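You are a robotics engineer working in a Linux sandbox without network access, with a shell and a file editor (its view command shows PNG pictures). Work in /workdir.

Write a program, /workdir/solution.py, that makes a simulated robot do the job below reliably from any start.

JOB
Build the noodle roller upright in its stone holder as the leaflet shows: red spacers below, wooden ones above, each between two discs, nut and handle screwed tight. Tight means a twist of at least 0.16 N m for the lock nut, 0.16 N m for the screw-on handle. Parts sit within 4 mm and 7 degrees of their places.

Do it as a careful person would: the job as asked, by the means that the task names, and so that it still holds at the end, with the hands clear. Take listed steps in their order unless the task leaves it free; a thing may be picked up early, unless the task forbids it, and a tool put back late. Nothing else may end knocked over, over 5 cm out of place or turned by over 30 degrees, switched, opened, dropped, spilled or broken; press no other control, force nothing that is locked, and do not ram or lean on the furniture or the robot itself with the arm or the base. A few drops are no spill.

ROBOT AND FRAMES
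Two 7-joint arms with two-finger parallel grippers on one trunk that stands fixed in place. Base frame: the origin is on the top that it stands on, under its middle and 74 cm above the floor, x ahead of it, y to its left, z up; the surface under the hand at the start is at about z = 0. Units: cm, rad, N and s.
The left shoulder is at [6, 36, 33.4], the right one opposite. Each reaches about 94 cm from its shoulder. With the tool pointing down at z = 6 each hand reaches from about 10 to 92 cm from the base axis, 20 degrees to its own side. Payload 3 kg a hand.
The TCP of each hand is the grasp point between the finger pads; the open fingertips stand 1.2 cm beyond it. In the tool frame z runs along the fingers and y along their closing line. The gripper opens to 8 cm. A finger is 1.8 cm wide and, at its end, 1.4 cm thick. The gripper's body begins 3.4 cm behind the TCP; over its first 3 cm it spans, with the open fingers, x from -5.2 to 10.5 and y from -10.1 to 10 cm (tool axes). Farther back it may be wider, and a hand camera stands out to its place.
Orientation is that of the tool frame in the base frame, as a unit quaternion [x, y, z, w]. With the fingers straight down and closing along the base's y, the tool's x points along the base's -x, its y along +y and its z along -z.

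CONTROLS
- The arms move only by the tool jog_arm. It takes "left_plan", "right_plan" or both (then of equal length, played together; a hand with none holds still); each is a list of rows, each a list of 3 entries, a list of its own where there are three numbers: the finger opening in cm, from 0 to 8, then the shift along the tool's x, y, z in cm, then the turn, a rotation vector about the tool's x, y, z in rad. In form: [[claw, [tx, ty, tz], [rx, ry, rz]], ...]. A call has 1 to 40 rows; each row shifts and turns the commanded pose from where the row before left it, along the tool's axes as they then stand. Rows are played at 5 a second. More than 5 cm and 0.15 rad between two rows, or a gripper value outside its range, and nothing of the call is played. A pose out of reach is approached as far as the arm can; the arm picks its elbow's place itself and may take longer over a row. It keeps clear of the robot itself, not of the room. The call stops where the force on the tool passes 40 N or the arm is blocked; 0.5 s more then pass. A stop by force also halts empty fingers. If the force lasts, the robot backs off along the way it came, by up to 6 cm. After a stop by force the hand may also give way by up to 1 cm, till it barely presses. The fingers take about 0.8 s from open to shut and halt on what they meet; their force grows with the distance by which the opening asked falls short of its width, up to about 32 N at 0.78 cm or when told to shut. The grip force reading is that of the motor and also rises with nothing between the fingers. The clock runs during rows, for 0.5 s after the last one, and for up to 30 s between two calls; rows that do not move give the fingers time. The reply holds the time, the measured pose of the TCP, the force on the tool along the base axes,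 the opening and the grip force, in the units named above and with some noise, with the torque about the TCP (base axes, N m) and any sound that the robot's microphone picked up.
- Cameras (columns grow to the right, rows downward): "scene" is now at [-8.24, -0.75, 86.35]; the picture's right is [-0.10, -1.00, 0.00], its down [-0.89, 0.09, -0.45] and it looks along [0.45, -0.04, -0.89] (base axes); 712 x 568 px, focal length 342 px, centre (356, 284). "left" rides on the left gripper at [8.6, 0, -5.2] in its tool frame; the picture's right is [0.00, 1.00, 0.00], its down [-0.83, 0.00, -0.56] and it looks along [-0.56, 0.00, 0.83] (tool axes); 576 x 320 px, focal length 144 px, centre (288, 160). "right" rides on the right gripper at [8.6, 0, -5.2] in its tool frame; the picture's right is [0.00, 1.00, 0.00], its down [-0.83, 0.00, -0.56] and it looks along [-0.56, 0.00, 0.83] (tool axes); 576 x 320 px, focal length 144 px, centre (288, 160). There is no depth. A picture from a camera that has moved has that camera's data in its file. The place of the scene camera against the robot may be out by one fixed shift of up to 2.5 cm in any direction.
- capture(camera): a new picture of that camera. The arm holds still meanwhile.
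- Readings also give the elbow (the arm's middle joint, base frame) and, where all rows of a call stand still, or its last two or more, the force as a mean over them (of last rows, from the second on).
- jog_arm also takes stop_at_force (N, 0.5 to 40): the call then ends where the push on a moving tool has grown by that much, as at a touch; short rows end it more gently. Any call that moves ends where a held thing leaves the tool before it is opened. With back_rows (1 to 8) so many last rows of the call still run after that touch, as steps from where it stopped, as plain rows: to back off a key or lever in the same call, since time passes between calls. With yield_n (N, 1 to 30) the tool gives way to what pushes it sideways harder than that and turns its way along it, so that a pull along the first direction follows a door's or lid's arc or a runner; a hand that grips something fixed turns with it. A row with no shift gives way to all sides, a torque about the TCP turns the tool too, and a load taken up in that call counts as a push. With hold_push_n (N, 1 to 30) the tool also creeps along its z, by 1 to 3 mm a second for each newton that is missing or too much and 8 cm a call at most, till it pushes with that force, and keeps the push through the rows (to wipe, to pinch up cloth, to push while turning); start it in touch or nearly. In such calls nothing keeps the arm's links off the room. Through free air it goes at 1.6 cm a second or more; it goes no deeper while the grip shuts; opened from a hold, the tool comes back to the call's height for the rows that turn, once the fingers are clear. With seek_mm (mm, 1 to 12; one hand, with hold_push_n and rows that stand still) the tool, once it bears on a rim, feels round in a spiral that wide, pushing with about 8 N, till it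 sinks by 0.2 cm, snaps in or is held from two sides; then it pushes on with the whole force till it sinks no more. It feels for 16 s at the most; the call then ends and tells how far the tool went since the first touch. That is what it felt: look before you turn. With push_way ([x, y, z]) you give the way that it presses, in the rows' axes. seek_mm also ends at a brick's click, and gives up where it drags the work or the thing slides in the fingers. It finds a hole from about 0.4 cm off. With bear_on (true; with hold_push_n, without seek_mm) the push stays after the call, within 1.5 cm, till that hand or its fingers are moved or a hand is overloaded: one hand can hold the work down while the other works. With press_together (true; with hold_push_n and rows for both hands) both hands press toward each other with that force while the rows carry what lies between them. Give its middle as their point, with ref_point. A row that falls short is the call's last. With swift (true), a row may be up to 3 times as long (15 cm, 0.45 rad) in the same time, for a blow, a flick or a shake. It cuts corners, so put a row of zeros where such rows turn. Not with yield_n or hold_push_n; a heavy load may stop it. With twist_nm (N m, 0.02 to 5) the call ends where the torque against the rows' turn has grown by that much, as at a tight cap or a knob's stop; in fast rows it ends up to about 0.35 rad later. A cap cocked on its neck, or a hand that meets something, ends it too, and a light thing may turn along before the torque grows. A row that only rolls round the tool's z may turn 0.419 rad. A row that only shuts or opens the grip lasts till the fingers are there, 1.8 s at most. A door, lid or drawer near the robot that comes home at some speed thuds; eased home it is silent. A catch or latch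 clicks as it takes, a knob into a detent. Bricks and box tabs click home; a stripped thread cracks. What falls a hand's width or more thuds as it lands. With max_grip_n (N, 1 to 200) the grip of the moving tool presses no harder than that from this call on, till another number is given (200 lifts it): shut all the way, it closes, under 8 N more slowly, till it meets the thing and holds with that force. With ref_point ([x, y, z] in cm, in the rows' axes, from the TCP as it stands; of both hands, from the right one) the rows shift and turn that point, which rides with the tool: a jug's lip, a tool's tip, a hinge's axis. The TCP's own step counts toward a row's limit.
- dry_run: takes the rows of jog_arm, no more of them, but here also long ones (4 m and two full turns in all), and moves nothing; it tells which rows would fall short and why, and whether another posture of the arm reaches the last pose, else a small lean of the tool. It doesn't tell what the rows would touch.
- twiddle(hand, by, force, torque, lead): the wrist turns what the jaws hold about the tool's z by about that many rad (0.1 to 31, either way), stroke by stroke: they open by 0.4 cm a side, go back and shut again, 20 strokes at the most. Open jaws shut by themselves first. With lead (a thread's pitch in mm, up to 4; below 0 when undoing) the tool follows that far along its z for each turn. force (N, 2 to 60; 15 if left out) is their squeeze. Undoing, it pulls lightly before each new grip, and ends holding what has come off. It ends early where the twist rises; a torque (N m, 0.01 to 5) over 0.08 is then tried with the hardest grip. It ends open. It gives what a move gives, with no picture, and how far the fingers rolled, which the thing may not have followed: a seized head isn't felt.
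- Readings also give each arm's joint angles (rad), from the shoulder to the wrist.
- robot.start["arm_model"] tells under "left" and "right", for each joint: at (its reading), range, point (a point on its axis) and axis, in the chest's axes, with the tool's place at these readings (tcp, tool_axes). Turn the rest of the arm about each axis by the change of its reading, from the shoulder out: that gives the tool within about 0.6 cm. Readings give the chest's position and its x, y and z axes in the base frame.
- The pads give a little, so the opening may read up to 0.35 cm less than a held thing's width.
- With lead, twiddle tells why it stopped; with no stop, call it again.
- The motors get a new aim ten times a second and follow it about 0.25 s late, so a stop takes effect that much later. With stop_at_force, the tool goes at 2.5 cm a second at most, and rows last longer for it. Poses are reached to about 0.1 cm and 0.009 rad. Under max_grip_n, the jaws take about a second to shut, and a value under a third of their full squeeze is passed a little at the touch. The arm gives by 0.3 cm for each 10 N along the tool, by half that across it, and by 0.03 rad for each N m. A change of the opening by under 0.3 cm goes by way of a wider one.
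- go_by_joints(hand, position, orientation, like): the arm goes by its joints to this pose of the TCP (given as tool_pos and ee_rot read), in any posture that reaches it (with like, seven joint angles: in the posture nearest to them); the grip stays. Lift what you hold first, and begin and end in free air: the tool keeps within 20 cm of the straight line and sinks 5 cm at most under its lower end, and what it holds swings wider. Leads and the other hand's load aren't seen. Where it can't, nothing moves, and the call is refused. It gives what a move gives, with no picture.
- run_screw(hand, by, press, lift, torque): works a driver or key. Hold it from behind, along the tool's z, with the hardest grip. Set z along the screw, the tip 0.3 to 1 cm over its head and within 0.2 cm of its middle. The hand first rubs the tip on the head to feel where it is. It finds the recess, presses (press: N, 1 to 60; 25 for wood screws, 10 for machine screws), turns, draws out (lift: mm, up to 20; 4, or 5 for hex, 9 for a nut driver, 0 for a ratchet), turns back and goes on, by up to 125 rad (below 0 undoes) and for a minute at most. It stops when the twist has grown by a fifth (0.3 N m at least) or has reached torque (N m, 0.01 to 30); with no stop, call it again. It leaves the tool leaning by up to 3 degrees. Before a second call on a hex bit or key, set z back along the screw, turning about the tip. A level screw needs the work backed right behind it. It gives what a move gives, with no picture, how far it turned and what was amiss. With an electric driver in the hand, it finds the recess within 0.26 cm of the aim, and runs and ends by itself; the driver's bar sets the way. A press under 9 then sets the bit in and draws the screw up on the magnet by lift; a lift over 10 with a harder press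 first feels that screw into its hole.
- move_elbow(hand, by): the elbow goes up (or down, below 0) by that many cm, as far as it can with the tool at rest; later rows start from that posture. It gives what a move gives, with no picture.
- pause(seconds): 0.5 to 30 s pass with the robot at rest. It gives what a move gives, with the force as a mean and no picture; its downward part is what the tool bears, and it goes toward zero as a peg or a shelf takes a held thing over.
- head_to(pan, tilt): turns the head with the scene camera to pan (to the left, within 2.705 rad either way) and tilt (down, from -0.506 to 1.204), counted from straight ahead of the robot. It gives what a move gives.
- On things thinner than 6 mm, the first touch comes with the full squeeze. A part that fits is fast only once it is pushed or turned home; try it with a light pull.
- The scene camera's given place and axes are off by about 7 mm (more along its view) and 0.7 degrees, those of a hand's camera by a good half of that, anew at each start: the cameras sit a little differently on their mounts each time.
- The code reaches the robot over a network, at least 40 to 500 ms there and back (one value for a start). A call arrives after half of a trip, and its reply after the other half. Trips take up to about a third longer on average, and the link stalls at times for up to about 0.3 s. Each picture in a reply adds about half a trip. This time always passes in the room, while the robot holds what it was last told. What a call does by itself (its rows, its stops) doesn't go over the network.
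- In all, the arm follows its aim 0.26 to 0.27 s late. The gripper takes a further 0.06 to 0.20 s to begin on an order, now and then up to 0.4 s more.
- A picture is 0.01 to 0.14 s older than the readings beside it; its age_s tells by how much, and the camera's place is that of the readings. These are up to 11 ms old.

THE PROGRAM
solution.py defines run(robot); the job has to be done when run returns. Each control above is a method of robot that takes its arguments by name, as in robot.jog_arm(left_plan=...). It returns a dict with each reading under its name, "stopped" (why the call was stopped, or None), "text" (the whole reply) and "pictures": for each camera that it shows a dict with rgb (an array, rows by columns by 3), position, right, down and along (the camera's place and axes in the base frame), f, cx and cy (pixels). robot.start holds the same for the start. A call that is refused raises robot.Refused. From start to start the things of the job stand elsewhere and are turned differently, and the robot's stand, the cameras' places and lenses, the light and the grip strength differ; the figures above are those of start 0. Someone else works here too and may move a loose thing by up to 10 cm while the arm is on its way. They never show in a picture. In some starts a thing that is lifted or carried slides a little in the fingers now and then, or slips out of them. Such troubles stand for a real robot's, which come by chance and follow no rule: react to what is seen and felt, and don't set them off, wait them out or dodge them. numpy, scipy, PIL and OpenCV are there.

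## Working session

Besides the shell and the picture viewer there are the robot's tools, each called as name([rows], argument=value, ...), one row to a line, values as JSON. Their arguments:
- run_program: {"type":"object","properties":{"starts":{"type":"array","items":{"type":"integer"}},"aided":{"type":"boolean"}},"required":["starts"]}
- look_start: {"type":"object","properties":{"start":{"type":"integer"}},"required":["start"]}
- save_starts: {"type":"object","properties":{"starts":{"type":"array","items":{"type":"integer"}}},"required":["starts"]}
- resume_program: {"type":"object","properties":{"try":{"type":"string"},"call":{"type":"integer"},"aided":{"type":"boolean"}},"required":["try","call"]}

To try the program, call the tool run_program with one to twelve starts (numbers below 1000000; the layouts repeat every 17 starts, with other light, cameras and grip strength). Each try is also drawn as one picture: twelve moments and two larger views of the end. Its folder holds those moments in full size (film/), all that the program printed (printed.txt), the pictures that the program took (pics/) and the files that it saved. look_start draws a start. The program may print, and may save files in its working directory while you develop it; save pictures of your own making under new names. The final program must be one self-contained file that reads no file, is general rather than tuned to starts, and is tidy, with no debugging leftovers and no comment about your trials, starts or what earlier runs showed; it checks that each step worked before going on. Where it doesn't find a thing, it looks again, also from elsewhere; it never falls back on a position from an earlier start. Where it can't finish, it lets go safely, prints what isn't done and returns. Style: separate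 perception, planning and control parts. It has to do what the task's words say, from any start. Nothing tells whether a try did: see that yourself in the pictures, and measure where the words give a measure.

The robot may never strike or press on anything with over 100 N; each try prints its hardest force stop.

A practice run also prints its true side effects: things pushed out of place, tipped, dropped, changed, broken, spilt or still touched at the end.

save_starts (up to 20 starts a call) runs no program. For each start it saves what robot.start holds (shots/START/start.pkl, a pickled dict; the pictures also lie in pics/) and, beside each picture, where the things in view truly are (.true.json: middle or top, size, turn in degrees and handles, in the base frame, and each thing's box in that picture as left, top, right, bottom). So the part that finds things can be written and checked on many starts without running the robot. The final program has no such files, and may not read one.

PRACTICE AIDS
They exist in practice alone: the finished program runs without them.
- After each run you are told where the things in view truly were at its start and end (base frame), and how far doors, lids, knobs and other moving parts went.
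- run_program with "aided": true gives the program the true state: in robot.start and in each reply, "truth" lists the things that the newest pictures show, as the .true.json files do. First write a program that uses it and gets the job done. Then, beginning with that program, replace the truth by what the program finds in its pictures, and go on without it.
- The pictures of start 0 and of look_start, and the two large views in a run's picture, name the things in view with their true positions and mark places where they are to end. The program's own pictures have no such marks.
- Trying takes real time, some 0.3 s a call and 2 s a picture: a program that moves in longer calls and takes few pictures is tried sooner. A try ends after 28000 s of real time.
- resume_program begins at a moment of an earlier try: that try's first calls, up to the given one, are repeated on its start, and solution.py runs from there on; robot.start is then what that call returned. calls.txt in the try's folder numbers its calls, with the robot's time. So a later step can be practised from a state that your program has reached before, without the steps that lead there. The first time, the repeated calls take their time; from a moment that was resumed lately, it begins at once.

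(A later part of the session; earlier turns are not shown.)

run_program(starts=[0,7,12,15,16,2,3,13,4,5,9,11], aided=true)

```text
start 0: the program ran to its end; ended at 1851 s after 882 calls; force stops 0; side effects: none; picture: runs/023_start0/film.png
truly, at the start (base frame, cm): roller spindle middle [20.4, 18.0, 1.0], turned 147.0 degrees; fluted disc middle [27.0, -20.9, 2.2], turned -100.0 degrees; short spacer middle [32.3, 6.1, 0.6], turned 79.0 degrees; fluted disc middle [25.7, -29.0, 2.2], turned -100.0 degrees; short spacer middle [32.7, 18.7, 0.6], turned -86.0 degrees; fluted disc middle [24.3, -37.1, 2.2], turned -100.0 degrees; short spacer middle [42.6, 7.5, 0.6], turned -32.0 degrees; fluted disc middle [22.9, -45.2, 2.2], turned -100.0 degrees; long spacer middle [32.7, 12.5, 1.3], turned 170.0 degrees; fluted disc middle [34.2, -26.3, 2.2], turned -100.0 degrees; long spacer middle [26.7, 0.9, 1.3], turned -89.0 degrees; fluted disc middle [32.8, -34.4, 2.2], turned -100.0 degrees; long spacer middle [47.7, 20.0, 1.3], turned -71.0 degrees; fluted disc middle [31.5, -42.5, 2.2], turned -100.0 degrees; lock nut middle [38.0, 26.3, 0.6], turned -79.0 degrees; screw-on handle middle [43.8, 26.9, 4.0], turned -82.0 degrees
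truly, at the end (base frame, cm): roller spindle middle [36.6, -8.5, 14.2], turned -116.0 degrees; fluted disc middle [36.6, -8.5, 14.8], turned 140.0 degrees; fluted disc middle [36.6, -8.5, 21.1], turned 9.0 degrees; fluted disc middle [36.6, -8.5, 24.2], turned 18.0 degrees; fluted disc middle [36.6, -8.6, 18.0], turned -116.0 degrees; long spacer middle [36.7, -8.5, 22.7], turned 166.0 degrees; fluted disc middle [36.5, -8.5, 11.1], turned 170.0 degrees; long spacer middle [36.7, -8.5, 19.5], turned -2.0 degrees; fluted disc middle [36.6, -8.5, 13.0], turned 110.0 degrees; long spacer middle [36.7, -8.5, 16.4], turned -121.0 degrees; fluted disc middle [36.6, -8.5, 9.3], turned 138.0 degrees; lock nut middle [36.6, -8.5, 25.3], turned 161.0 degrees; screw-on handle middle [36.6, -8.5, 29.9], turned -84.0 degrees; peg board middle [28.9, -33.7, 1.2], turned -100.0 degrees
[148 328.6] Setback in part 3 of the stack (disc): the disc is not in the fingers
[219 489.3] Setback in part 4 of the stack (red spacer): the left arm finds no way to test
[585 1243.6] Setback in screwing the lock nut tight: test flip
[882 1850.6] The roller stands in its holder, with the nut and the handle tight.

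start 7: the program ran to its end; ended at 1844 s after 982 calls; force stops 0; side effects: none; picture: runs/023_start7/film.png
truly, at the start (base frame, cm): roller spindle middle [12.4, 4.1, 1.0], turned 161.0 degrees; fluted disc middle [28.5, -32.3, 2.2], turned -111.0 degrees; short spacer middle [38.4, -9.1, 0.6], turned -81.0 degrees; fluted disc middle [25.5, -39.9, 2.2], turned -111.0 degrees; short spacer middle [38.6, 10.8, 0.6], turned -86.0 degrees; fluted disc middle [22.6, -47.6, 2.2], turned -111.0 degrees; short spacer middle [30.7, 5.5, 0.6], turned 76.0 degrees; long spacer middle [23.9, -0.6, 1.3], turned -107.0 degrees; fluted disc middle [34.5, -38.9, 2.2], turned -111.0 degrees; long spacer middle [42.0, -4.3, 1.3], turned -81.0 degrees; fluted disc middle [31.6, -46.6, 2.2], turned -111.0 degrees; long spacer middle [35.9, 1.2, 1.3], turned -91.0 degrees; fluted disc middle [28.6, -54.3, 2.2], turned -111.0 degrees; lock nut middle [30.0, 17.5, 0.6], turned -93.0 degrees; screw-on handle middle [42.7, 16.0, 4.0], turned -59.0 degrees; stone holder middle [36.5, -18.5, 2.5], turned -90.0 degrees
truly, at the end (base frame, cm): roller spindle middle [36.5, -18.4, 14.2], turned -112.0 degrees; fluted disc middle [36.5, -18.5, 24.2], turned 14.0 degrees; fluted disc middle [36.5, -18.5, 21.1], turned -129.0 degrees; fluted disc middle [36.5, -18.5, 18.0], turned -122.0 degrees; fluted disc middle [36.6, -18.5, 14.8], turned 112.0 degrees; long spacer middle [36.6, -18.5, 16.4], turned -8.0 degrees; fluted disc middle [36.6, -18.4, 13.0], turned 64.0 degrees; long spacer middle [36.5, -18.4, 19.5], turned 24.0 degrees; fluted disc middle [36.5, -18.5, 9.3], turned 145.0 degrees; long spacer middle [36.6, -18.5, 22.7], turned -136.0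 degrees; fluted disc middle [36.5, -18.5, 11.1], turned 46.0 degrees; lock nut middle [36.5, -18.4, 25.3], turned -63.0 degrees; screw-on handle middle [47.6, 21.1, 1.3], turned -38.0 degrees; peg board middle [27.8, -45.2, 1.2], turned -111.0 degrees; leaflet middle [58.4, -15.9, 13.3], turned -81.0 degrees; stone holder middle [36.5, -18.5, 2.5], turned -90.0 degrees
[226 444.7] Setback in part 5 of the stack (disc): the disc is not in the fingers
[296 580.1] Setback in part 6 of the stack (red spacer): the red spacer or a part beside it is no longer where it was
[401 784.2] Setback in part 8 of the stack (wooden spacer): the wooden spacer is not in the fingers
[619 1173.8] Setback in screwing the lock nut tight: the lock nut is not in the fingers
[776 1463.2] Setback in screwing the handle tight: the handle is not in the fingers
[815 1536.9] Setback in screwing the handle tight: the handle or a part beside it is no longer where it was
[857 1613.7] Setback in screwing the handle tight: the handle or a part beside it is no longer where it was
[897 1685.8] Setback in screwing the handle tight: the handle or a part beside it is no longer where it was
[936 1758.2] Setback in screwing the handle tight: the handle or a part beside it is no longer where it was
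[979 1838.0] Setback in screwing the handle tight: the fingers did not get round the handle
[982 1844.0] Not done: screwing the handle tight; the last check

start 12: the program ran to its end; ended at 1872 s after 836 calls; force stops 0; side effects: none; picture: runs/023_start12/film.png
truly, at the start (base frame, cm): roller spindle middle [23.4, 15.9, 1.0], turned 166.0 degrees; fluted disc middle [32.9, -24.8, 2.2], turned -84.0 degrees; short spacer middle [27.1, -3.1, 0.6], turned -158.0 degrees; fluted disc middle [33.7, -33.0, 2.2], turned -84.0 degrees; short spacer middle [31.9, 19.0, 0.6], turned -62.0 degrees; fluted disc middle [34.5, -41.2, 2.2], turned -84.0 degrees; short spacer middle [50.0, 11.6, 0.6], turned -86.0 degrees; fluted disc middle [35.3, -49.3, 2.2], turned -84.0 degrees; long spacer middle [32.2, 11.8, 1.3], turned -101.0 degrees; fluted disc middle [41.2, -28.1, 2.2], turned -84.0 degrees; long spacer middle [38.9, 4.8, 1.3], turned -119.0 degrees; fluted disc middle [42.0, -36.3, 2.2], turned -84.0 degrees; long spacer middle [45.4, 17.1, 1.3], turned -80.0 degrees; fluted disc middle [42.8, -44.5, 2.2], turned -84.0 degrees; lock nut middle [32.4, 28.2, 0.6], turned 31.0 degrees; screw-on handle middle [42.5, 24.7, 4.0], turned 159.0 degrees
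truly, at the end (base frame, cm): roller spindle middle [36.5, -8.5, 14.2], turned -72.0 degrees; fluted disc middle [36.6, -8.5, 24.2], turned 172.0 degrees; fluted disc middle [36.5, -8.5, 18.0], turned 81.0 degrees; fluted disc middle [36.6, -8.5, 21.1], turned 178.0 degrees; fluted disc middle [36.5, -8.6, 14.8], turned -37.0 degrees; long spacer middle [36.6, -8.5, 22.7], turned -100.0 degrees; fluted disc middle [36.6, -8.6, 11.1], turned -96.0 degrees; long spacer middle [36.6, -8.5, 19.5], turned -175.0 degrees; fluted disc middle [36.6, -8.5, 13.0], turned -113.0 degrees; long spacer middle [36.5, -8.5, 16.4], turned -147.0 degrees; fluted disc middle [36.5, -8.6, 9.3], turned -103.0 degrees; lock nut middle [36.5, -8.5, 25.3], turned -147.0 degrees; screw-on handle middle [36.5, -8.5, 29.9], turned 142.0 degrees; peg board middle [38.0, -36.7, 1.2], turned -84.0 degrees
[49 126.5] Setback in standing the spindle in the holder: the spindle is not in the fingers
[175 420.5] Setback in part 2 of the stack (red spacer): the red spacer is not in the fingers
[554 1260.0] Setback in screwing the lock nut tight: the lock nut is not in the fingers
[836 1872.0] The roller stands in its holder, with the nut and the handle tight.

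start 15: the program ran to its end; ended at 2036 s after 1008 calls; force stops 0; side effects: none; picture: runs/023_start15/film.png
truly, at the start (base frame, cm): roller spindle middle [15.5, 9.6, 1.0], turned 136.0 degrees; fluted disc middle [27.5, -25.1, 2.2], turned -78.0 degrees; short spacer middle [20.1, -7.2, 0.6], turned -84.0 degrees; fluted disc middle [29.2, -33.1, 2.2], turned -78.0 degrees; short spacer middle [34.1, 15.7, 0.6], turned 131.0 degrees; fluted disc middle [31.0, -41.1, 2.2], turned -78.0 degrees; short spacer middle [44.5, 11.8, 0.6], turned -98.0 degrees; fluted disc middle [32.7, -49.1, 2.2], turned -78.0 degrees; long spacer middle [34.8, 10.3, 1.3], turned -87.0 degrees; fluted disc middle [36.2, -27.4, 2.2], turned -78.0 degrees; long spacer middle [42.4, 0.4, 1.3], turned -76.0 degrees; fluted disc middle [37.9, -35.4, 2.2], turned -78.0 degrees; long spacer middle [28.3, 10.8, 1.3], turned -77.0 degrees; fluted disc middle [39.6, -43.4, 2.2], turned -78.0 degrees; lock nut middle [29.1, 26.7, 0.6], turned -113.0 degrees; screw-on handle middle [38.5, 23.2, 4.0], turned -82.0 degrees
truly, at the end (base frame, cm): roller spindle middle [36.4, -8.5, 14.2], turned -24.0 degrees; fluted disc middle [36.5, -8.5, 18.0], turned 77.0 degrees; fluted disc middle [36.4, -8.5, 24.2], turned -178.0 degrees; fluted disc middle [36.5, -8.5, 9.3], turned -159.0 degrees; fluted disc middle [36.4, -8.5, 13.0], turned 93.0 degrees; long spacer middle [36.4, -8.5, 16.4], turned -41.0 degrees; fluted disc middle [36.4, -8.5, 14.8], turned -61.0 degrees; long spacer middle [36.4, -8.5, 22.7], turned -87.0 degrees; fluted disc middle [36.5, -8.5, 11.1], turned -58.0 degrees; long spacer middle [36.4, -8.5, 19.5], turned -84.0 degrees; fluted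 disc middle [36.5, -8.5, 21.1], turned -119.0 degrees; lock nut middle [36.4, -8.5, 25.3], turned -126.0 degrees; screw-on handle middle [36.4, -8.5, 29.9], turned -109.0 degrees; peg board middle [34.0, -36.3, 1.2], turned -78.0 degrees
[84 181.7] Setback in part 1 of the stack (disc): the disc is not in the fingers
[134 283.7] Setback in part 1 of the stack (disc): the disc is not in the fingers
[257 547.3] Setback in part 4 of the stack (red spacer): the fingers did not get round the red spacer
[488 1014.6] Setback in part 10 of the stack (wooden spacer): the wooden spacer is not in the fingers
[528 1093.5] Setback in part 10 of the stack (wooden spacer): the wooden spacer or a part beside it is no longer where it was
[798 1622.6] Setback in screwing the handle tight: the handle is not in the fingers
[853 1732.0] Setback in screwing the handle tight: the handle is not in the fingers
[1008 2035.5] The roller stands in its holder, with the nut and the handle tight.

start 16: the program ran to its end; ended at 1747 s after 911 calls; force stops 0; side effects: none; picture: runs/023_start16/film.png
truly, at the start (base frame, cm): roller spindle middle [17.9, 17.7, 1.0], turned 137.0 degrees; fluted disc middle [19.1, -14.1, 2.2], turned -75.0 degrees; short spacer middle [31.8, 14.7, 0.6], turned -3.0 degrees; fluted disc middle [21.3, -22.0, 2.2], turned -75.0 degrees; short spacer middle [34.5, 29.6, 0.6], turned 0.0 degrees; fluted disc middle [23.4, -29.9, 2.2], turned -75.0 degrees; short spacer middle [39.7, 22.1, 0.6], turned -84.0 degrees; fluted disc middle [25.5, -37.9, 2.2], turned -75.0 degrees; long spacer middle [45.9, 11.1, 1.3], turned -96.0 degrees; fluted disc middle [27.9, -16.0, 2.2], turned -75.0 degrees; long spacer middle [40.7, 15.8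, 1.3], turned -114.0 degrees; fluted disc middle [30.0, -23.9, 2.2], turned -75.0 degrees; long spacer middle [34.0, 22.9, 1.3], turned -70.0 degrees; fluted disc middle [32.2, -31.8, 2.2], turned -75.0 degrees; lock nut middle [27.9, 37.0, 0.6], turned -76.0 degrees; screw-on handle middle [42.7, 38.8, 4.0], turned 15.0 degrees
truly, at the end (base frame, cm): roller spindle middle [36.5, 1.6, 14.2], turned -132.0 degrees; fluted disc middle [36.5, 1.5, 13.0], turned 154.0 degrees; fluted disc middle [36.6, 1.6, 21.1], turned -126.0 degrees; fluted disc middle [36.5, 1.5, 24.2], turned -128.0 degrees; fluted disc middle [36.6, 1.6, 18.0], turned -69.0 degrees; long spacer middle [36.5, 1.6, 19.5], turned -69.0 degrees; fluted disc middle [36.6, 1.6, 14.8], turned 170.0 degrees; long spacer middle [36.6, 1.5, 16.4], turned -160.0 degrees; fluted disc middle [36.6, 1.5, 11.1], turned 93.0 degrees; long spacer middle [36.5, 1.6, 22.7], turned 132.0 degrees; fluted disc middle [36.5, 1.6, 9.3], turned -170.0 degrees; lock nut middle [36.5, 1.6, 25.3], turned 16.0 degrees; screw-on handle middle [36.5, 1.6, 29.9], turned -53.0 degrees; peg board middle [26.2, -24.9, 1.2], turned -75.0 degrees; leaflet middle [60.4, 6.9, 13.3], turned -93.0 degrees
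[123 255.7] Setback in part 2 of the stack (red spacer): the red spacer is not in the fingers
[375 744.6] Setback in part 9 of the stack (disc): the disc is not in the fingers
[480 952.5] Setback in part 11 of the stack (disc): the disc is not in the fingers
[520 1033.6] Setback in part 11 of the stack (disc): the disc is not in the fingers
[654 1271.4] Setback in screwing the lock nut tight: the lock nut is not in the fingers
[911 1746.8] The roller stands in its holder, with the nut and the handle tight.

start 2: the program ran to its end; ended at 1805 s after 903 calls; force stops 0; side effects: nr disc1 on the floor; picture: runs/023_start2/film.png
truly, at the start (base frame, cm): roller spindle middle [14.7, 0.4, 1.0], turned 154.0 degrees; fluted disc middle [29.5, -29.3, 2.2], turned -98.0 degrees; short spacer middle [36.6, -7.3, 0.6], turned -112.0 degrees; fluted disc middle [28.4, -37.4, 2.2], turned -98.0 degrees; short spacer middle [29.5, 3.3, 0.6], turned -99.0 degrees; fluted disc middle [27.3, -45.5, 2.2], turned -98.0 degrees; short spacer middle [34.6, 1.4, 0.6], turned -88.0 degrees; fluted disc middle [26.2, -53.7, 2.2], turned -98.0 degrees; long spacer middle [22.9, -9.8, 1.3], turned -75.0 degrees; fluted disc middle [36.9, -34.4, 2.2], turned -98.0 degrees; long spacer middle [45.9, -4.7, 1.3], turned 142.0 degrees; fluted disc middle [35.8, -42.6, 2.2], turned -98.0 degrees; long spacer middle [45.6, 4.5, 1.3], turned -59.0 degrees; fluted disc middle [34.7, -50.7, 2.2], turned -98.0 degrees; lock nut middle [23.3, 14.2, 0.6], turned -97.0 degrees; screw-on handle middle [51.5, 15.8, 4.0], turned 49.0 degrees
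truly, at the end (base frame, cm): roller spindle middle [36.4, -18.5, 14.2], turned -105.0 degrees; fluted disc middle [36.4, -18.5, 18.0], turned 96.0 degrees; fluted disc middle [-9.0, 133.6, -73.7], turned -57.0 degrees; fluted disc middle [36.4, -18.4, 21.1], turned 113.0 degrees; fluted disc middle [36.4, -18.6, 9.3], turned -151.0 degrees; long spacer middle [36.4, -18.5, 19.5], turned -16.0 degrees; fluted disc middle [36.5, -18.5, 14.8], turned 40.0 degrees; long spacer middle [36.4, -18.5, 22.7], turned 76.0 degrees; fluted disc middle [36.4, -18.6, 13.0], turned 150.0 degrees; long spacer middle [36.5, -18.5, 16.4], turned -31.0 degrees; fluted disc middle [36.4, -18.6, 11.1], turned -42.0 degrees; lock nut middle [23.3, 14.2, 0.6], turned -97.0 degrees; screw-on handle middle [51.5, 15.8, 4.0], turned 49.0 degrees; peg board middle [31.8, -42.0, 1.2], turned -98.0 degrees; leaflet middle [63.6, -26.0, 13.3], turned -88.0 degrees; stone holder middle [36.5, -18.5, 2.5], turned -90.0 degrees
[39 108.8] Setback in standing the spindle in the holder: the fingers did not get round the spindle
[76 199.9] Setback in standing the spindle in the holder: the fingers did not get round the spindle
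[115 297.6] Setback in standing the spindle in the holder: the fingers did not get round the spindle
[301 679.2] Setback in part 4 of the stack (red spacer): the red spacer or a part beside it is no longer where it was
[587 1215.2] Setback in part 12 of the stack (wooden spacer): the wooden spacer is not in the fingers
[628 1289.2] Setback in part 12 of the stack (wooden spacer): the wooden spacer or a part beside it is no longer where it was
[696 1412.2] Setback in part 13 of the stack (disc): the disc is not in the fingers
[744 1499.7] Setback in part 13 of the stack (disc): the disc is not in the fingers
[791 1590.8] Setback in part 13 of the stack (disc): the disc is not in the fingers
[828 1661.3] Setback in part 13 of the stack (disc): no disc is within reach
[867 1737.4] Setback in part 13 of the stack (disc): no disc is within reach
[901 1801.7] Setback in part 13 of the stack (disc): no disc is within reach
[903 1805.2] Not done: part 13 of the stack (disc); screwing the lock nut tight; screwing the handle tight; the last check

start 3: the program ran to its end; ended at 1798 s after 925 calls; force stops 0; side effects: none; picture: runs/023_start3/film.png
truly, at the start (base frame, cm): roller spindle middle [18.1, 7.0, 1.0], turned -160.0 degrees; fluted disc middle [25.3, -21.0, 2.2], turned -88.0 degrees; short spacer middle [36.7, 0.4, 0.6], turned -87.0 degrees; fluted disc middle [25.5, -29.2, 2.2], turned -88.0 degrees; short spacer middle [34.5, 18.0, 0.6], turned -70.0 degrees; fluted disc middle [25.7, -37.4, 2.2], turned -88.0 degrees; short spacer middle [32.0, 4.0, 0.6], turned -91.0 degrees; fluted disc middle [26.0, -45.6, 2.2], turned -88.0 degrees; long spacer middle [29.8, 9.5, 1.3], turned -102.0 degrees; fluted disc middle [33.4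, -24.9, 2.2], turned -88.0 degrees; long spacer middle [39.6, 6.4, 1.3], turned -83.0 degrees; fluted disc middle [33.6, -33.1, 2.2], turned -88.0 degrees; long spacer middle [40.3, 20.2, 1.3], turned -98.0 degrees; fluted disc middle [33.8, -41.3, 2.2], turned -88.0 degrees; lock nut middle [26.3, 22.4, 0.6], turned -119.0 degrees; screw-on handle middle [45.0, 20.7, 4.0], turned 170.0 degrees
truly, at the end (base frame, cm): roller spindle middle [36.5, -8.5, 14.2], turned -114.0 degrees; fluted disc middle [36.6, -8.6, 14.8], turned 165.0 degrees; fluted disc middle [36.5, -8.6, 21.1], turned -139.0 degrees; fluted disc middle [36.5, -8.5, 24.2], turned -138.0 degrees; fluted disc middle [36.5, -8.6, 18.0], turned -79.0 degrees; long spacer middle [36.6, -8.5, 19.5], turned -55.0 degrees; fluted disc middle [36.6, -8.6, 13.0], turned 61.0 degrees; long spacer middle [36.5, -8.4, 16.4], turned -125.0 degrees; fluted disc middle [36.5, -8.6, 9.3], turned 79.0 degrees; long spacer middle [36.6, -8.5, 22.7], turned -177.0 degrees; fluted disc middle [36.5, -8.6, 11.1], turned -157.0 degrees; lock nut middle [36.5, -8.5, 25.3], turned -168.0 degrees; screw-on handle middle [48.4, 31.4, 1.3], turned -37.0 degrees; peg board middle [29.6, -33.2, 1.2], turned -88.0 degrees; stone holder middle [36.5, -8.5, 2.5], turned -90.0 degrees; leaflet middle [59.6, -16.5, 13.3], turned -88.0 degrees
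[228 469.2] Setback in part 6 of the stack (red spacer): the fingers did not get round the red spacer
[271 556.4] Setback in part 6 of the stack (red spacer): the left arm finds no way to test
[406 826.4] Setback in part 9 of the stack (disc): the disc is not in the fingers
[723 1403.0] Setback in screwing the handle tight: the handle is not in the fingers
[765 1485.0] Setback in screwing the handle tight: the handle or a part beside it is no longer where it was
[804 1563.0] Setback in screwing the handle tight: the handle or a part beside it is no longer where it was
[845 1642.0] Setback in screwing the handle tight: the handle or a part beside it is no longer where it was
[885 1717.6] Setback in screwing the handle tight: the handle or a part beside it is no longer where it was
[923 1794.5] Setback in screwing the handle tight: the handle or a part beside it is no longer where it was
[925 1797.8] Not done: screwing the handle tight; the last check

start 13: the program ran to its end; ended at 1035 s after 534 calls; force stops 2, the hardest at 49 N; side effects: none; picture: runs/023_start13/film.png
truly, at the start (base frame, cm): roller spindle middle [16.2, 6.6, 1.0], turned -170.0 degrees; fluted disc middle [30.6, -35.2, 2.2], turned -82.0 degrees; short spacer middle [21.1, -15.7, 0.6], turned -136.0 degrees; fluted disc middle [31.7, -43.3, 2.2], turned -82.0 degrees; short spacer middle [33.4, -4.5, 0.6], turned 54.0 degrees; fluted disc middle [32.9, -51.5, 2.2], turned -82.0 degrees; short spacer middle [45.4, 1.1, 0.6], turned -66.0 degrees; fluted disc middle [34.0, -59.6, 2.2], turned -82.0 degrees; long spacer middle [27.1, -11.5, 1.3], turned -113.0 degrees; fluted disc middle [39.1, -38.1, 2.2], turned -82.0 degrees; long spacer middle [43.0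, -6.7, 1.3], turned -105.0 degrees; fluted disc middle [40.2, -46.3, 2.2], turned -82.0 degrees; long spacer middle [52.5, 3.3, 1.3], turned -97.0 degrees; fluted disc middle [41.4, -54.4, 2.2], turned -82.0 degrees; lock nut middle [27.3, 12.5, 0.6], turned -114.0 degrees; screw-on handle middle [44.8, 7.2, 4.0], turned -94.0 degrees
truly, at the end (base frame, cm): roller spindle middle [42.5, -34.2, 4.3], turned 81.0 degrees; fluted disc middle [30.6, -35.2, 2.2], turned -82.0 degrees; fluted disc middle [34.3, -21.0, 5.3], turned -99.0 degrees; fluted disc middle [32.9, -51.5, 2.2], turned -82.0 degrees; fluted disc middle [44.8, -38.8, 2.7], turned 20.0 degrees; long spacer middle [27.1, -11.5, 1.3], turned -113.0 degrees; fluted disc middle [38.9, -40.9, 1.8], turned -82.0 degrees; fluted disc middle [45.7, -40.6, 2.2], turned 51.0 degrees; long spacer middle [52.5, 3.3, 1.3], turned -97.0 degrees; fluted disc middle [44.0, -37.2, 3.3], turned 100.0 degrees; lock nut middle [27.3, 12.5, 0.6], turned -114.0 degrees; screw-on handle middle [44.8, 7.2, 4.0], turned -94.0 degrees; stone holder middle [36.4, -23.5, 2.5], turned -19.0 degrees; leaflet middle [60.3, -31.1, 13.3], turned -97.0 degrees; peg board middle [36.3, -46.8, 1.2], turned -82.0 degrees
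[232 454.5] Setback in part 6 of the stack (red spacer): the fingers did not get round the red spacer
[306 599.5] Setback in part 7 of the stack (disc): the disc is not in the fingers
[333 652.2] Setback in part 7 of the stack (disc): the right arm was stopped on its way
[356 693.9] Setback in part 7 of the stack (disc): the right arm was stopped on its way
[406 785.4] Setback in part 7 of the stack (disc): the spindle's tip is not where it was
[463 896.5] Setback in part 7 of the stack (disc): the spindle's tip is not where it was
[532 1031.8] Setback in part 7 of the stack (disc): the disc does not show on top of the stack
[534 1034.7] Not done: part 7 of the stack (disc); part 8 of the stack (wooden spacer); part 9 of the stack (disc); part 10 of the stack (woode

start 4: the program ran to its end; ended at 1284 s after 663 calls; force stops 0; side effects: none; picture: runs/023_start4/film.png
truly, at the start (base frame, cm): roller spindle middle [14.6, 6.0, 1.0], turned -167.0 degrees; fluted disc middle [25.5, -26.1, 2.2], turned -69.0 degrees; short spacer middle [31.3, 3.5, 0.6], turned -91.0 degrees; fluted disc middle [28.6, -33.7, 2.2], turned -69.0 degrees; short spacer middle [30.6, 14.6, 0.6], turned -114.0 degrees; fluted disc middle [31.6, -41.4, 2.2], turned -69.0 degrees; short spacer middle [44.6, 13.0, 0.6], turned -145.0 degrees; fluted disc middle [34.6, -49.0, 2.2], turned -69.0 degrees; long spacer middle [26.5, 1.3, 1.3], turned -94.0 degrees; fluted disc middle [34.5, -27.0, 2.2], turned -69.0 degrees; long spacer middle [39.8, 4.3, 1.3], turned -9.0 degrees; fluted disc middle [37.5, -34.6, 2.2], turned -69.0 degrees; long spacer middle [38.1, 17.2, 1.3], turned -67.0 degrees; fluted disc middle [40.5, -42.3, 2.2], turned -69.0 degrees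; lock nut middle [35.9, 24.3, 0.6], turned -113.0 degrees; screw-on handle middle [46.1, 23.9, 4.0], turned -120.0 degrees
truly, at the end (base frame, cm): roller spindle middle [36.6, -8.5, 14.2], turned -112.0 degrees; fluted disc middle [36.5, -8.5, 24.2], turned -149.0 degrees; fluted disc middle [36.5, -8.5, 21.1], turned -176.0 degrees; fluted disc middle [36.6, -8.5, 11.1], turned -166.0 degrees; fluted disc middle [36.6, -8.5, 13.0], turned 127.0 degrees; long spacer middle [36.6, -8.5, 19.5], turned -20.0 degrees; fluted disc middle [36.6, -8.5, 18.0], turned 180.0 degrees; long spacer middle [36.6, -8.5, 16.4], turned -34.0 degrees; fluted disc middle [36.6, -8.5, 14.8], turned 93.0 degrees; long spacer middle [36.5, -8.4, 22.7], turned -90.0 degrees; fluted disc middle [36.6, -8.5, 9.3], turned -37.0 degrees; lock nut middle [36.6, -8.5, 25.3], turned -143.0 degrees; screw-on handle middle [36.6, -8.5, 29.9], turned -144.0 degrees; peg board middle [33.8, -36.1, 1.2], turned -69.0 degrees
[663 1283.7] The roller stands in its holder, with the nut and the handle tight.

start 5: the program ran to its end; ended at 1460 s after 717 calls; force stops 0; side effects: none; picture: runs/023_start5/film.png
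truly, at the start (base frame, cm): roller spindle middle [17.1, 11.2, 1.0], turned 138.0 degrees; fluted disc middle [20.0, -21.4, 2.2], turned -91.0 degrees; short spacer middle [27.5, -4.8, 0.6], turned -123.0 degrees; fluted disc middle [19.9, -29.6, 2.2], turned -91.0 degrees; short spacer middle [35.9, 6.1, 0.6], turned 61.0 degrees; fluted disc middle [19.7, -37.8, 2.2], turned -91.0 degrees; short spacer middle [36.5, 13.5, 0.6], turned -85.0 degrees; long spacer middle [31.8, 14.4, 1.3], turned 177.0 degrees; fluted disc middle [27.9, -25.6, 2.2], turned -91.0 degrees; long spacer middle [43.0, 4.3, 1.3], turned -89.0 degrees; fluted disc middle [27.8, -33.8, 2.2], turned -91.0 degrees; long spacer middle [46.4, 12.8, 1.3], turned -101.0 degrees; fluted disc middle [27.6, -42.0, 2.2], turned -91.0 degrees; lock nut middle [26.7, 27.2, 0.6], turned -119.0 degrees; screw-on handle middle [39.8, 27.8, 4.0], turned -89.0 degrees; leaflet middle [56.5, -13.5, 13.3], turned -92.0 degrees
truly, at the end (base frame, cm): roller spindle middle [36.5, -8.5, 14.2], turned -126.0 degrees; fluted disc middle [36.5, -8.5, 14.8], turned -44.0 degrees; fluted disc middle [36.5, -8.5, 21.1], turned -132.0 degrees; fluted disc middle [36.5, -8.5, 24.2], turned -89.0 degrees; fluted disc middle [36.5, -8.5, 18.0], turned -109.0 degrees; long spacer middle [36.5, -8.5, 22.7], turned 104.0 degrees; fluted disc middle [36.5, -8.5, 9.3], turned -170.0 degrees; long spacer middle [36.5, -8.4, 16.4], turned 94.0 degrees; fluted disc middle [36.5, -8.6, 11.1], turned 89.0 degrees; long spacer middle [36.5, -8.4, 19.5], turned 104.0 degrees; fluted disc middle [36.5, -8.5, 13.0], turned -92.0 degrees; lock nut middle [36.5, -8.5, 25.3], turned 18.0 degrees; screw-on handle middle [36.5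, -8.5, 29.9], turned -89.0 degrees; peg board middle [23.8, -33.8, 1.2], turned -91.0 degrees; leaflet middle [56.5, -13.5, 13.3], turned -92.0 degrees
[439 909.3] Setback in part 12 of the stack (wooden spacer): the wooden spacer does not show on top of the stack
[717 1459.8] The roller stands in its holder, with the nut and the handle tight.

start 9: the program ran to its end; ended at 876 s after 446 calls; force stops 0; side effects: none; picture: runs/023_start9/film.png
truly, at the start (base frame, cm): roller spindle middle [16.9, 19.9, 1.0], turned 158.0 degrees; fluted disc middle [32.5, -23.7, 2.2], turned -98.0 degrees; short spacer middle [27.3, 0.4, 0.6], turned -92.0 degrees; fluted disc middle [31.3, -31.8, 2.2], turned -98.0 degrees; short spacer middle [41.3, 6.1, 0.6], turned -99.0 degrees; fluted disc middle [30.1, -39.9, 2.2], turned -98.0 degrees; short spacer middle [32.2, 10.8, 0.6], turned -85.0 degrees; fluted disc middle [28.9, -48.0, 2.2], turned -98.0 degrees; long spacer middle [21.2, 1.0, 1.3], turned -88.0 degrees; fluted disc middle [39.8, -28.9, 2.2], turned -98.0 degrees; long spacer middle [32.9, 5.1, 1.3], turned 171.0 degrees; fluted disc middle [38.6, -37.1, 2.2], turned -98.0 degrees; long spacer middle [40.6, 12.7, 1.3], turned -110.0 degrees; fluted disc middle [37.4, -45.2, 2.2], turned -98.0 degrees; lock nut middle [29.3, 28.8, 0.6], turned -90.0 degrees; screw-on handle middle [36.5, 27.2, 4.0], turned -100.0 degrees
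truly, at the end (base frame, cm): roller spindle middle [31.6, -8.5, 14.2], turned -94.0 degrees; fluted disc middle [32.5, -23.7, 2.2], turned -98.0 degrees; fluted disc middle [31.3, -31.8, 2.2], turned -98.0 degrees; short spacer middle [45.4, 4.4, 1.4], turned -115.0 degrees; fluted disc middle [30.1, -39.9, 2.2], turned -98.0 degrees; fluted disc middle [31.6, -8.5, 11.2], turned 84.0 degrees; long spacer middle [21.2, 1.0, 1.3], turned -88.0 degrees; fluted disc middle [31.6, -8.6, 9.3], turned -109.0 degrees; long spacer middle [32.9, 5.1, 1.3], turned 171.0 degrees; fluted disc middle [38.6, -37.1, 2.2], turned -98.0 degrees; long spacer middle [40.6, 12.7, 1.3], turned -110.0 degrees; fluted disc middle [31.5, -8.5, 13.0], turned -56.0 degrees; lock nut middle [29.3, 28.8, 0.6], turned -90.0 degrees; screw-on handle middle [36.5, 27.2, 4.0], turned -100.0 degrees; leaflet middle [56.4, -5.3, 13.3], turned -91.0 degrees; stone holder middle [31.5, -8.5, 2.5], turned -90.0 degrees
[112 219.4] Setback in part 2 of the stack (red spacer): the red spacer is not in the fingers
[268 522.6] Setback in part 6 of the stack (red spacer): the red spacer or a part beside it is no longer where it was
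[296 571.6] Setback in part 6 of the stack (red spacer): no red spacer is within reach
[325 633.6] Setback in part 6 of the stack (red spacer): no red spacer is within reach
[362 715.6] Setback in part 6 of the stack (red spacer): the red spacer or a part beside it is no longer where it was
[399 786.2] Setback in part 6 of the stack (red spacer): the fingers did not get round the red spacer
[443 870.3] Setback in part 6 of the stack (red spacer): the fingers did not get round the red spacer
[446 876.2] Not done: part 6 of the stack (red spacer); part 7 of the stack (disc); part 8 of the stack (wooden spacer); part 9 of the stack (

start 11: the program ran to its end; ended at 1276 s after 680 calls; force stops 0; side effects: none; picture: runs/023_start11/film.png
truly, at the start (base frame, cm): roller spindle middle [13.1, 11.2, 1.0], turned 145.0 degrees; fluted disc middle [33.1, -25.3, 2.2], turned -104.0 degrees; short spacer middle [14.8, -12.9, 0.6], turned -79.0 degrees; fluted disc middle [31.1, -33.3, 2.2], turned -104.0 degrees; short spacer middle [23.5, 13.6, 0.6], turned -94.0 degrees; fluted disc middle [29.2, -41.2, 2.2], turned -104.0 degrees; short spacer middle [34.2, 8.5, 0.6], turned -107.0 degrees; fluted disc middle [27.2, -49.2, 2.2], turned -104.0 degrees; long spacer middle [27.5, 6.2, 1.3], turned 72.0 degrees; fluted disc middle [39.9, -31.2, 2.2], turned -104.0 degrees; long spacer middle [44.0, -12.9, 1.3], turned -100.0 degrees; fluted disc middle [37.9, -39.2, 2.2], turned -104.0 degrees; long spacer middle [37.0, 13.9, 1.3], turned -46.0 degrees; fluted disc middle [36.0, -47.1, 2.2], turned -104.0 degrees; lock nut middle [30.9, 17.6, 0.6], turned -65.0 degrees; screw-on handle middle [35.0, 23.5, 4.0], turned -111.0 degrees
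truly, at the end (base frame, cm): roller spindle middle [31.5, -13.4, 14.2], turned -163.0 degrees; fluted disc middle [31.5, -13.5, 24.2], turned -176.0 degrees; fluted disc middle [31.5, -13.5, 18.0], turned 123.0 degrees; fluted disc middle [31.5, -13.5, 21.1], turned -119.0 degrees; fluted disc middle [31.6, -13.5, 11.1], turned 51.0 degrees; long spacer middle [31.5, -13.5, 19.5], turned 63.0 degrees; fluted disc middle [31.6, -13.5, 9.3], turned -89.0 degrees; long spacer middle [31.5, -13.5, 22.7], turned -104.0 degrees; fluted disc middle [31.6, -13.4, 13.0], turned -119.0 degrees; long spacer middle [31.5, -13.5, 16.4], turned 102.0 degrees; fluted disc middle [31.5, -13.5, 14.8], turned -78.0 degrees; lock nut middle [31.5, -13.4, 25.3], turned 145.0 degrees; screw-on handle middle [31.5, -13.4, 29.9], turned 175.0 degrees; peg board middle [34.1, -38.2, 1.2], turned -104.0 degrees; leaflet middle [57.8, -12.3, 13.3], turned -88.0 degrees
[680 1276.1] The roller stands in its holder, with the nut and the handle tight.
```

```bash
cd /workdir; ls; ls runs | tail -30; wc -l src/*.py; cat src/a_head.py
```

```text
log.txt
pics
runs
shots
solution.py
src
start0
tmp
018_start2
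018_start4
018_start7
019_start0
020_start1
020_start10
020_start11
020_start13
020_start14
020_start2
020_start3
020_start4
020_start5
020_start6
020_start8
020_start9
021_start5
022_start5
023_start0
023_start11
023_start12
023_start13
023_start15
023_start16
023_start2
023_start3
023_start4
023_start5
023_start7
023_start9
   214 src/a_head.py
   566 src/b_see.py
   493 src/c_plan.py
   173 src/d_act.py
   487 src/e_job.py
    90 src/kin0.py
    91 src/x_exp.py
    65 src/x_more.py
   126 src/z_dev.py
  2305 total
"""Builds the noodle roller in its stone holder.

The order is the leaflet's: spindle, three times a disc and a red spacer, three times a disc
and a wooden spacer, the last disc, the lock nut, the handle.  Lengths are in cm, angles in rad.
The file has five parts: geometry, perception, planning, control and the job itself.
"""
from collections import Counter
from dataclasses import dataclass, field, replace

import cv2
import numpy as np
from scipy import ndimage
from scipy.optimize import least_squares
from scipy.spatial.transform import Rotation

# ======================================================================================
# Geometry and the parts' measures
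# ======================================================================================

EX, EY, UP = np.eye(3)
SIDES = ("left", "right")


def unit(v):
    v = np.asarray(v, float)
    return v / np.linalg.norm(v, axis=-1, keepdims=True)


def turn(vector):
    """Rotation matrix of a rotation vector."""
    return Rotation.from_rotvec(vector).as_matrix()


def turn_vector(matrix):
    return Rotation.from_matrix(matrix).as_rotvec()


def heading(angle):
    return np.array([np.cos(angle), np.sin(angle), 0.0])


def pointing_down(yaw, lean=0.0, roll=0.0):
    """Tool axes with the camera looking toward `yaw`; `lean` swings the fingertips that way."""
    return turn(UP * yaw) @ turn(EX * roll) @ turn(-EY * lean) @ np.diag([-1.0, 1.0, -1.0])


def pointing_sideways(bearing, dip):
    """Tool axes with the camera on top and the fingers toward `bearing`, `dip` below level."""
    forward = heading(bearing) * np.cos(dip) - UP * np.sin(dip)
    top = heading(bearing) * np.sin(dip) + UP * np.cos(dip)
    return np.array([top, np.cross(forward, top), forward]).T


def turn_onto(start, end):
    """The smallest rotation that takes one direction to another."""
    normal = np.cross(start, end)
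    return turn(normal * np.arctan2(np.linalg.norm(normal), start @ end) / max(np.linalg.norm(normal), 1e-9))


def square_to(axis):
    """Two unit vectors square to `axis` and to each other."""
    first = unit(np.cross(EY if abs(axis[1]) < 0.9 else EX, axis))
    return first, np.cross(axis, first)


@dataclass
class Pose:
    p: np.ndarray
    R: np.ndarray

    def to_base(self, point):
        return np.asarray(point) @ self.R.T + self.p

    def to_tool(self, point):
        return (np.asarray(point) - self.p) @ self.R

    def moved(self, shift):
        return Pose(self.p + shift, self.R)

    def turned(self, vector, about):
        rotation = turn(vector)
        return Pose(about + rotation @ (self.p - about), rotation @ self.R)

    def inverse(self):
        return Pose(-self.p @ self.R, self.R.T)

    def apart(self, other):
        """How far two poses differ, a turn counting as its arc at 5 cm."""
        return np.linalg.norm(self.p - other.p) + 5 * np.linalg.norm(turn_vector(self.R.T @ other.R))


@dataclass(frozen=True)
class Kind:
    """A round part: `rings` (height from its middle, radius) span the piece of it that has
    the `colour`; `face` lists the radii of the edges on an end face."""
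    name: str
    colour: str
    radius: float
    length: float
    rings: tuple
    face: tuple = ()


def drum(name, colour, radius, length, face=()):
    return Kind(name, colour, radius, length, ((-length / 2, radius), (length / 2, radius)), face)


DISC = Kind("disc", "gold", 2.6, 0.6, ((0.0, 2.6),))
RED = drum("red spacer", "red", 1.4, 1.25, (0.62, 1.4))
WOOD = drum("wooden spacer", "wood", 1.4, 2.5, (0.62, 1.4))
NUT = drum("lock nut", "steel", 1.42, 1.1, (0.52, 1.38))
HANDLE = Kind("handle", "green", 1.3, 8.0, ((-2.6, 1.25), (3.5, 1.3), (4.0, 1.0)))
HOLDER = drum("holder", "stone", 5.6, 5.0, (1.55, 5.6))
GRIP = Kind("spindle's grip", "green", 1.3, 6.8, ((-3.4, 1.0), (-2.9, 1.3), (3.4, 1.25)))
THREAD = Kind("spindle's thread", "steel", 0.5, 3.0, ((-1.6, 0.5), (1.3, 0.5), (1.5, 0.38)), (0.38,))
SPINDLE = drum("spindle", "steel", 0.5, 26.4)
PEG = drum("peg", "wood", 1.0, 2.4)
FERRULE_AT = -3.3                                     # the middle of the handle's steel end
GRIP_AT, THREAD_AT = -9.75, 11.7                      # from the spindle's middle toward its tip
SPINDLE_SLOPE = -0.045                                # lying on its grip and its tip
LEAFLET_WIDTH, LEAFLET_DEPTH, LEAFLET_HEIGHT = 42.0, 19.3, 26.5
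LEAFLET_LEAN = 13.8                                   # its top edge is this far behind its foot
PEG_HEIGHT = 2.2                                      # of a disc's middle on the board
STACK = [DISC, RED] * 3 + [DISC, WOOD] * 3 + [DISC]   # from the bottom up
BORE_FLOOR, COLLAR_TOP = 1.0, 9.0                     # heights with the spindle in its holder
TIP_HEIGHT = BORE_FLOOR + SPINDLE.length
SEATS = {NUT: 25.3, HANDLE: 29.9}                     # of their middles when screwed home
TRAVEL = 0.9                                          # from where the thread takes to the seat
PITCH = 0.15


@dataclass(eq=False)
class Thing:
    """A part with the place of its middle and its axis."""
    kind: Kind
    centre: np.ndarray
    axis: np.ndarray = field(default_factory=UP.copy)

    def ring(self, height, radius, count=48):
        first, second = square_to(self.axis)
        angles = np.linspace(0, 2 * np.pi, count, endpoint=False)[:, None]
        return self.centre + height * self.axis + radius * (np.cos(angles) * first + np.sin(angles) * second)

    def at(self, centre):
        return Thing(self.kind, np.asarray(centre, float), self.axis)

    def piece(self, kind, offset):
        return Thing(kind, self.centre + offset * self.axis, self.axis)

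    def carried(self, pose):
        return Thing(self.kind, pose.to_base(self.centre), pose.R @ self.axis)

    @property
    def foot(self):
        return self.centre - self.kind.length / 2 * self.axis

    @property
    def upright(self):
        return abs(self.axis[2]) > 0.7

    def rods(self):
        """Rounded rods (end, end, radius) that stand in for the thing."""
        if self.kind is SPINDLE:
            return self.piece(GRIP, GRIP_AT).rods() + [(self.foot, 2 * self.centre - self.foot, SPINDLE.radius)]
        half = max(self.kind.length / 2 - 0.6 * self.kind.radius, 0.01) * self.axis
        return [(self.centre - half, self.centre + half, self.kind.radius)]


def rod_distance(points, rods):
    """Distance from points to the nearest of some rods."""
    gap = np.full(points.shape[:-1], np.inf)
    for start, end, radius in rods:
        line, offset = np.subtract(end, start), points - start
        along = np.clip(offset @ line / (line @ line), 0, 1)
        gap = np.minimum(gap, np.linalg.norm(offset - along[..., None] * line, axis=-1) - radius)
    return gap


def drum_distance(points, centre, radius, top):
    """Distance from points to an upright drum on the table."""
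    out, over = np.hypot(points[..., 0] - centre[0], points[..., 1] - centre[1]) - radius, points[..., 2] - top
    return np.hypot(out.clip(0), over.clip(0)) + np.maximum(out, over).clip(None, 0)


def post_distance(points):
    """Distance to the post that carries the head: to its bracket, its foot or its pole."""
    bracket = np.linalg.norm((np.abs(points - (-3, 0, 6)) - (9.1, 2.8, 6)).clip(0), axis=-1)
    pole = rod_distance(points, [((-1, 0, 10), (-16, 0, 90), 3.2)])
    return np.min([bracket, drum_distance(points, (0, 0), 5.5, 3.0), pole], 0)


def trunk_distance(points, berth=0.0):
    """Distance to the post or to an arm's foot, which gets a `berth`."""
    feet = [drum_distance(points, (3.0, y), 10.0, 16.0) - berth for y in (-36.0, 36.0)]
    return np.min(feet + [post_distance(points) - 0.5], 0)


def leaflet_wedge(foot, yaw):
    """The leaflet on its stand as planes (normals, offsets), from the middle of its foot."""
    back, along = heading(yaw), heading(yaw + np.pi / 2)
    slopes = [unit(LEAFLET_LEAN * UP - LEAFLET_HEIGHT * back),
              unit((LEAFLET_DEPTH - LEAFLET_LEAN - 1) * UP + LEAFLET_HEIGHT * back)]
    normals = np.array(slopes + [along, -along, UP])
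    corners = foot + np.array([0 * UP, LEAFLET_DEPTH * back, LEAFLET_WIDTH / 2 * along,
                               -LEAFLET_WIDTH / 2 * along, LEAFLET_HEIGHT * UP])
    return normals, (normals * corners).sum(1)


def column(centre, radius, top):
    """An upright column as planes (normals, offsets)."""
    normals = np.array([heading(angle) for angle in np.arange(12) * np.pi / 6] + [UP])
    return normals, np.r_[normals[:12] @ centre + radius, top]
```

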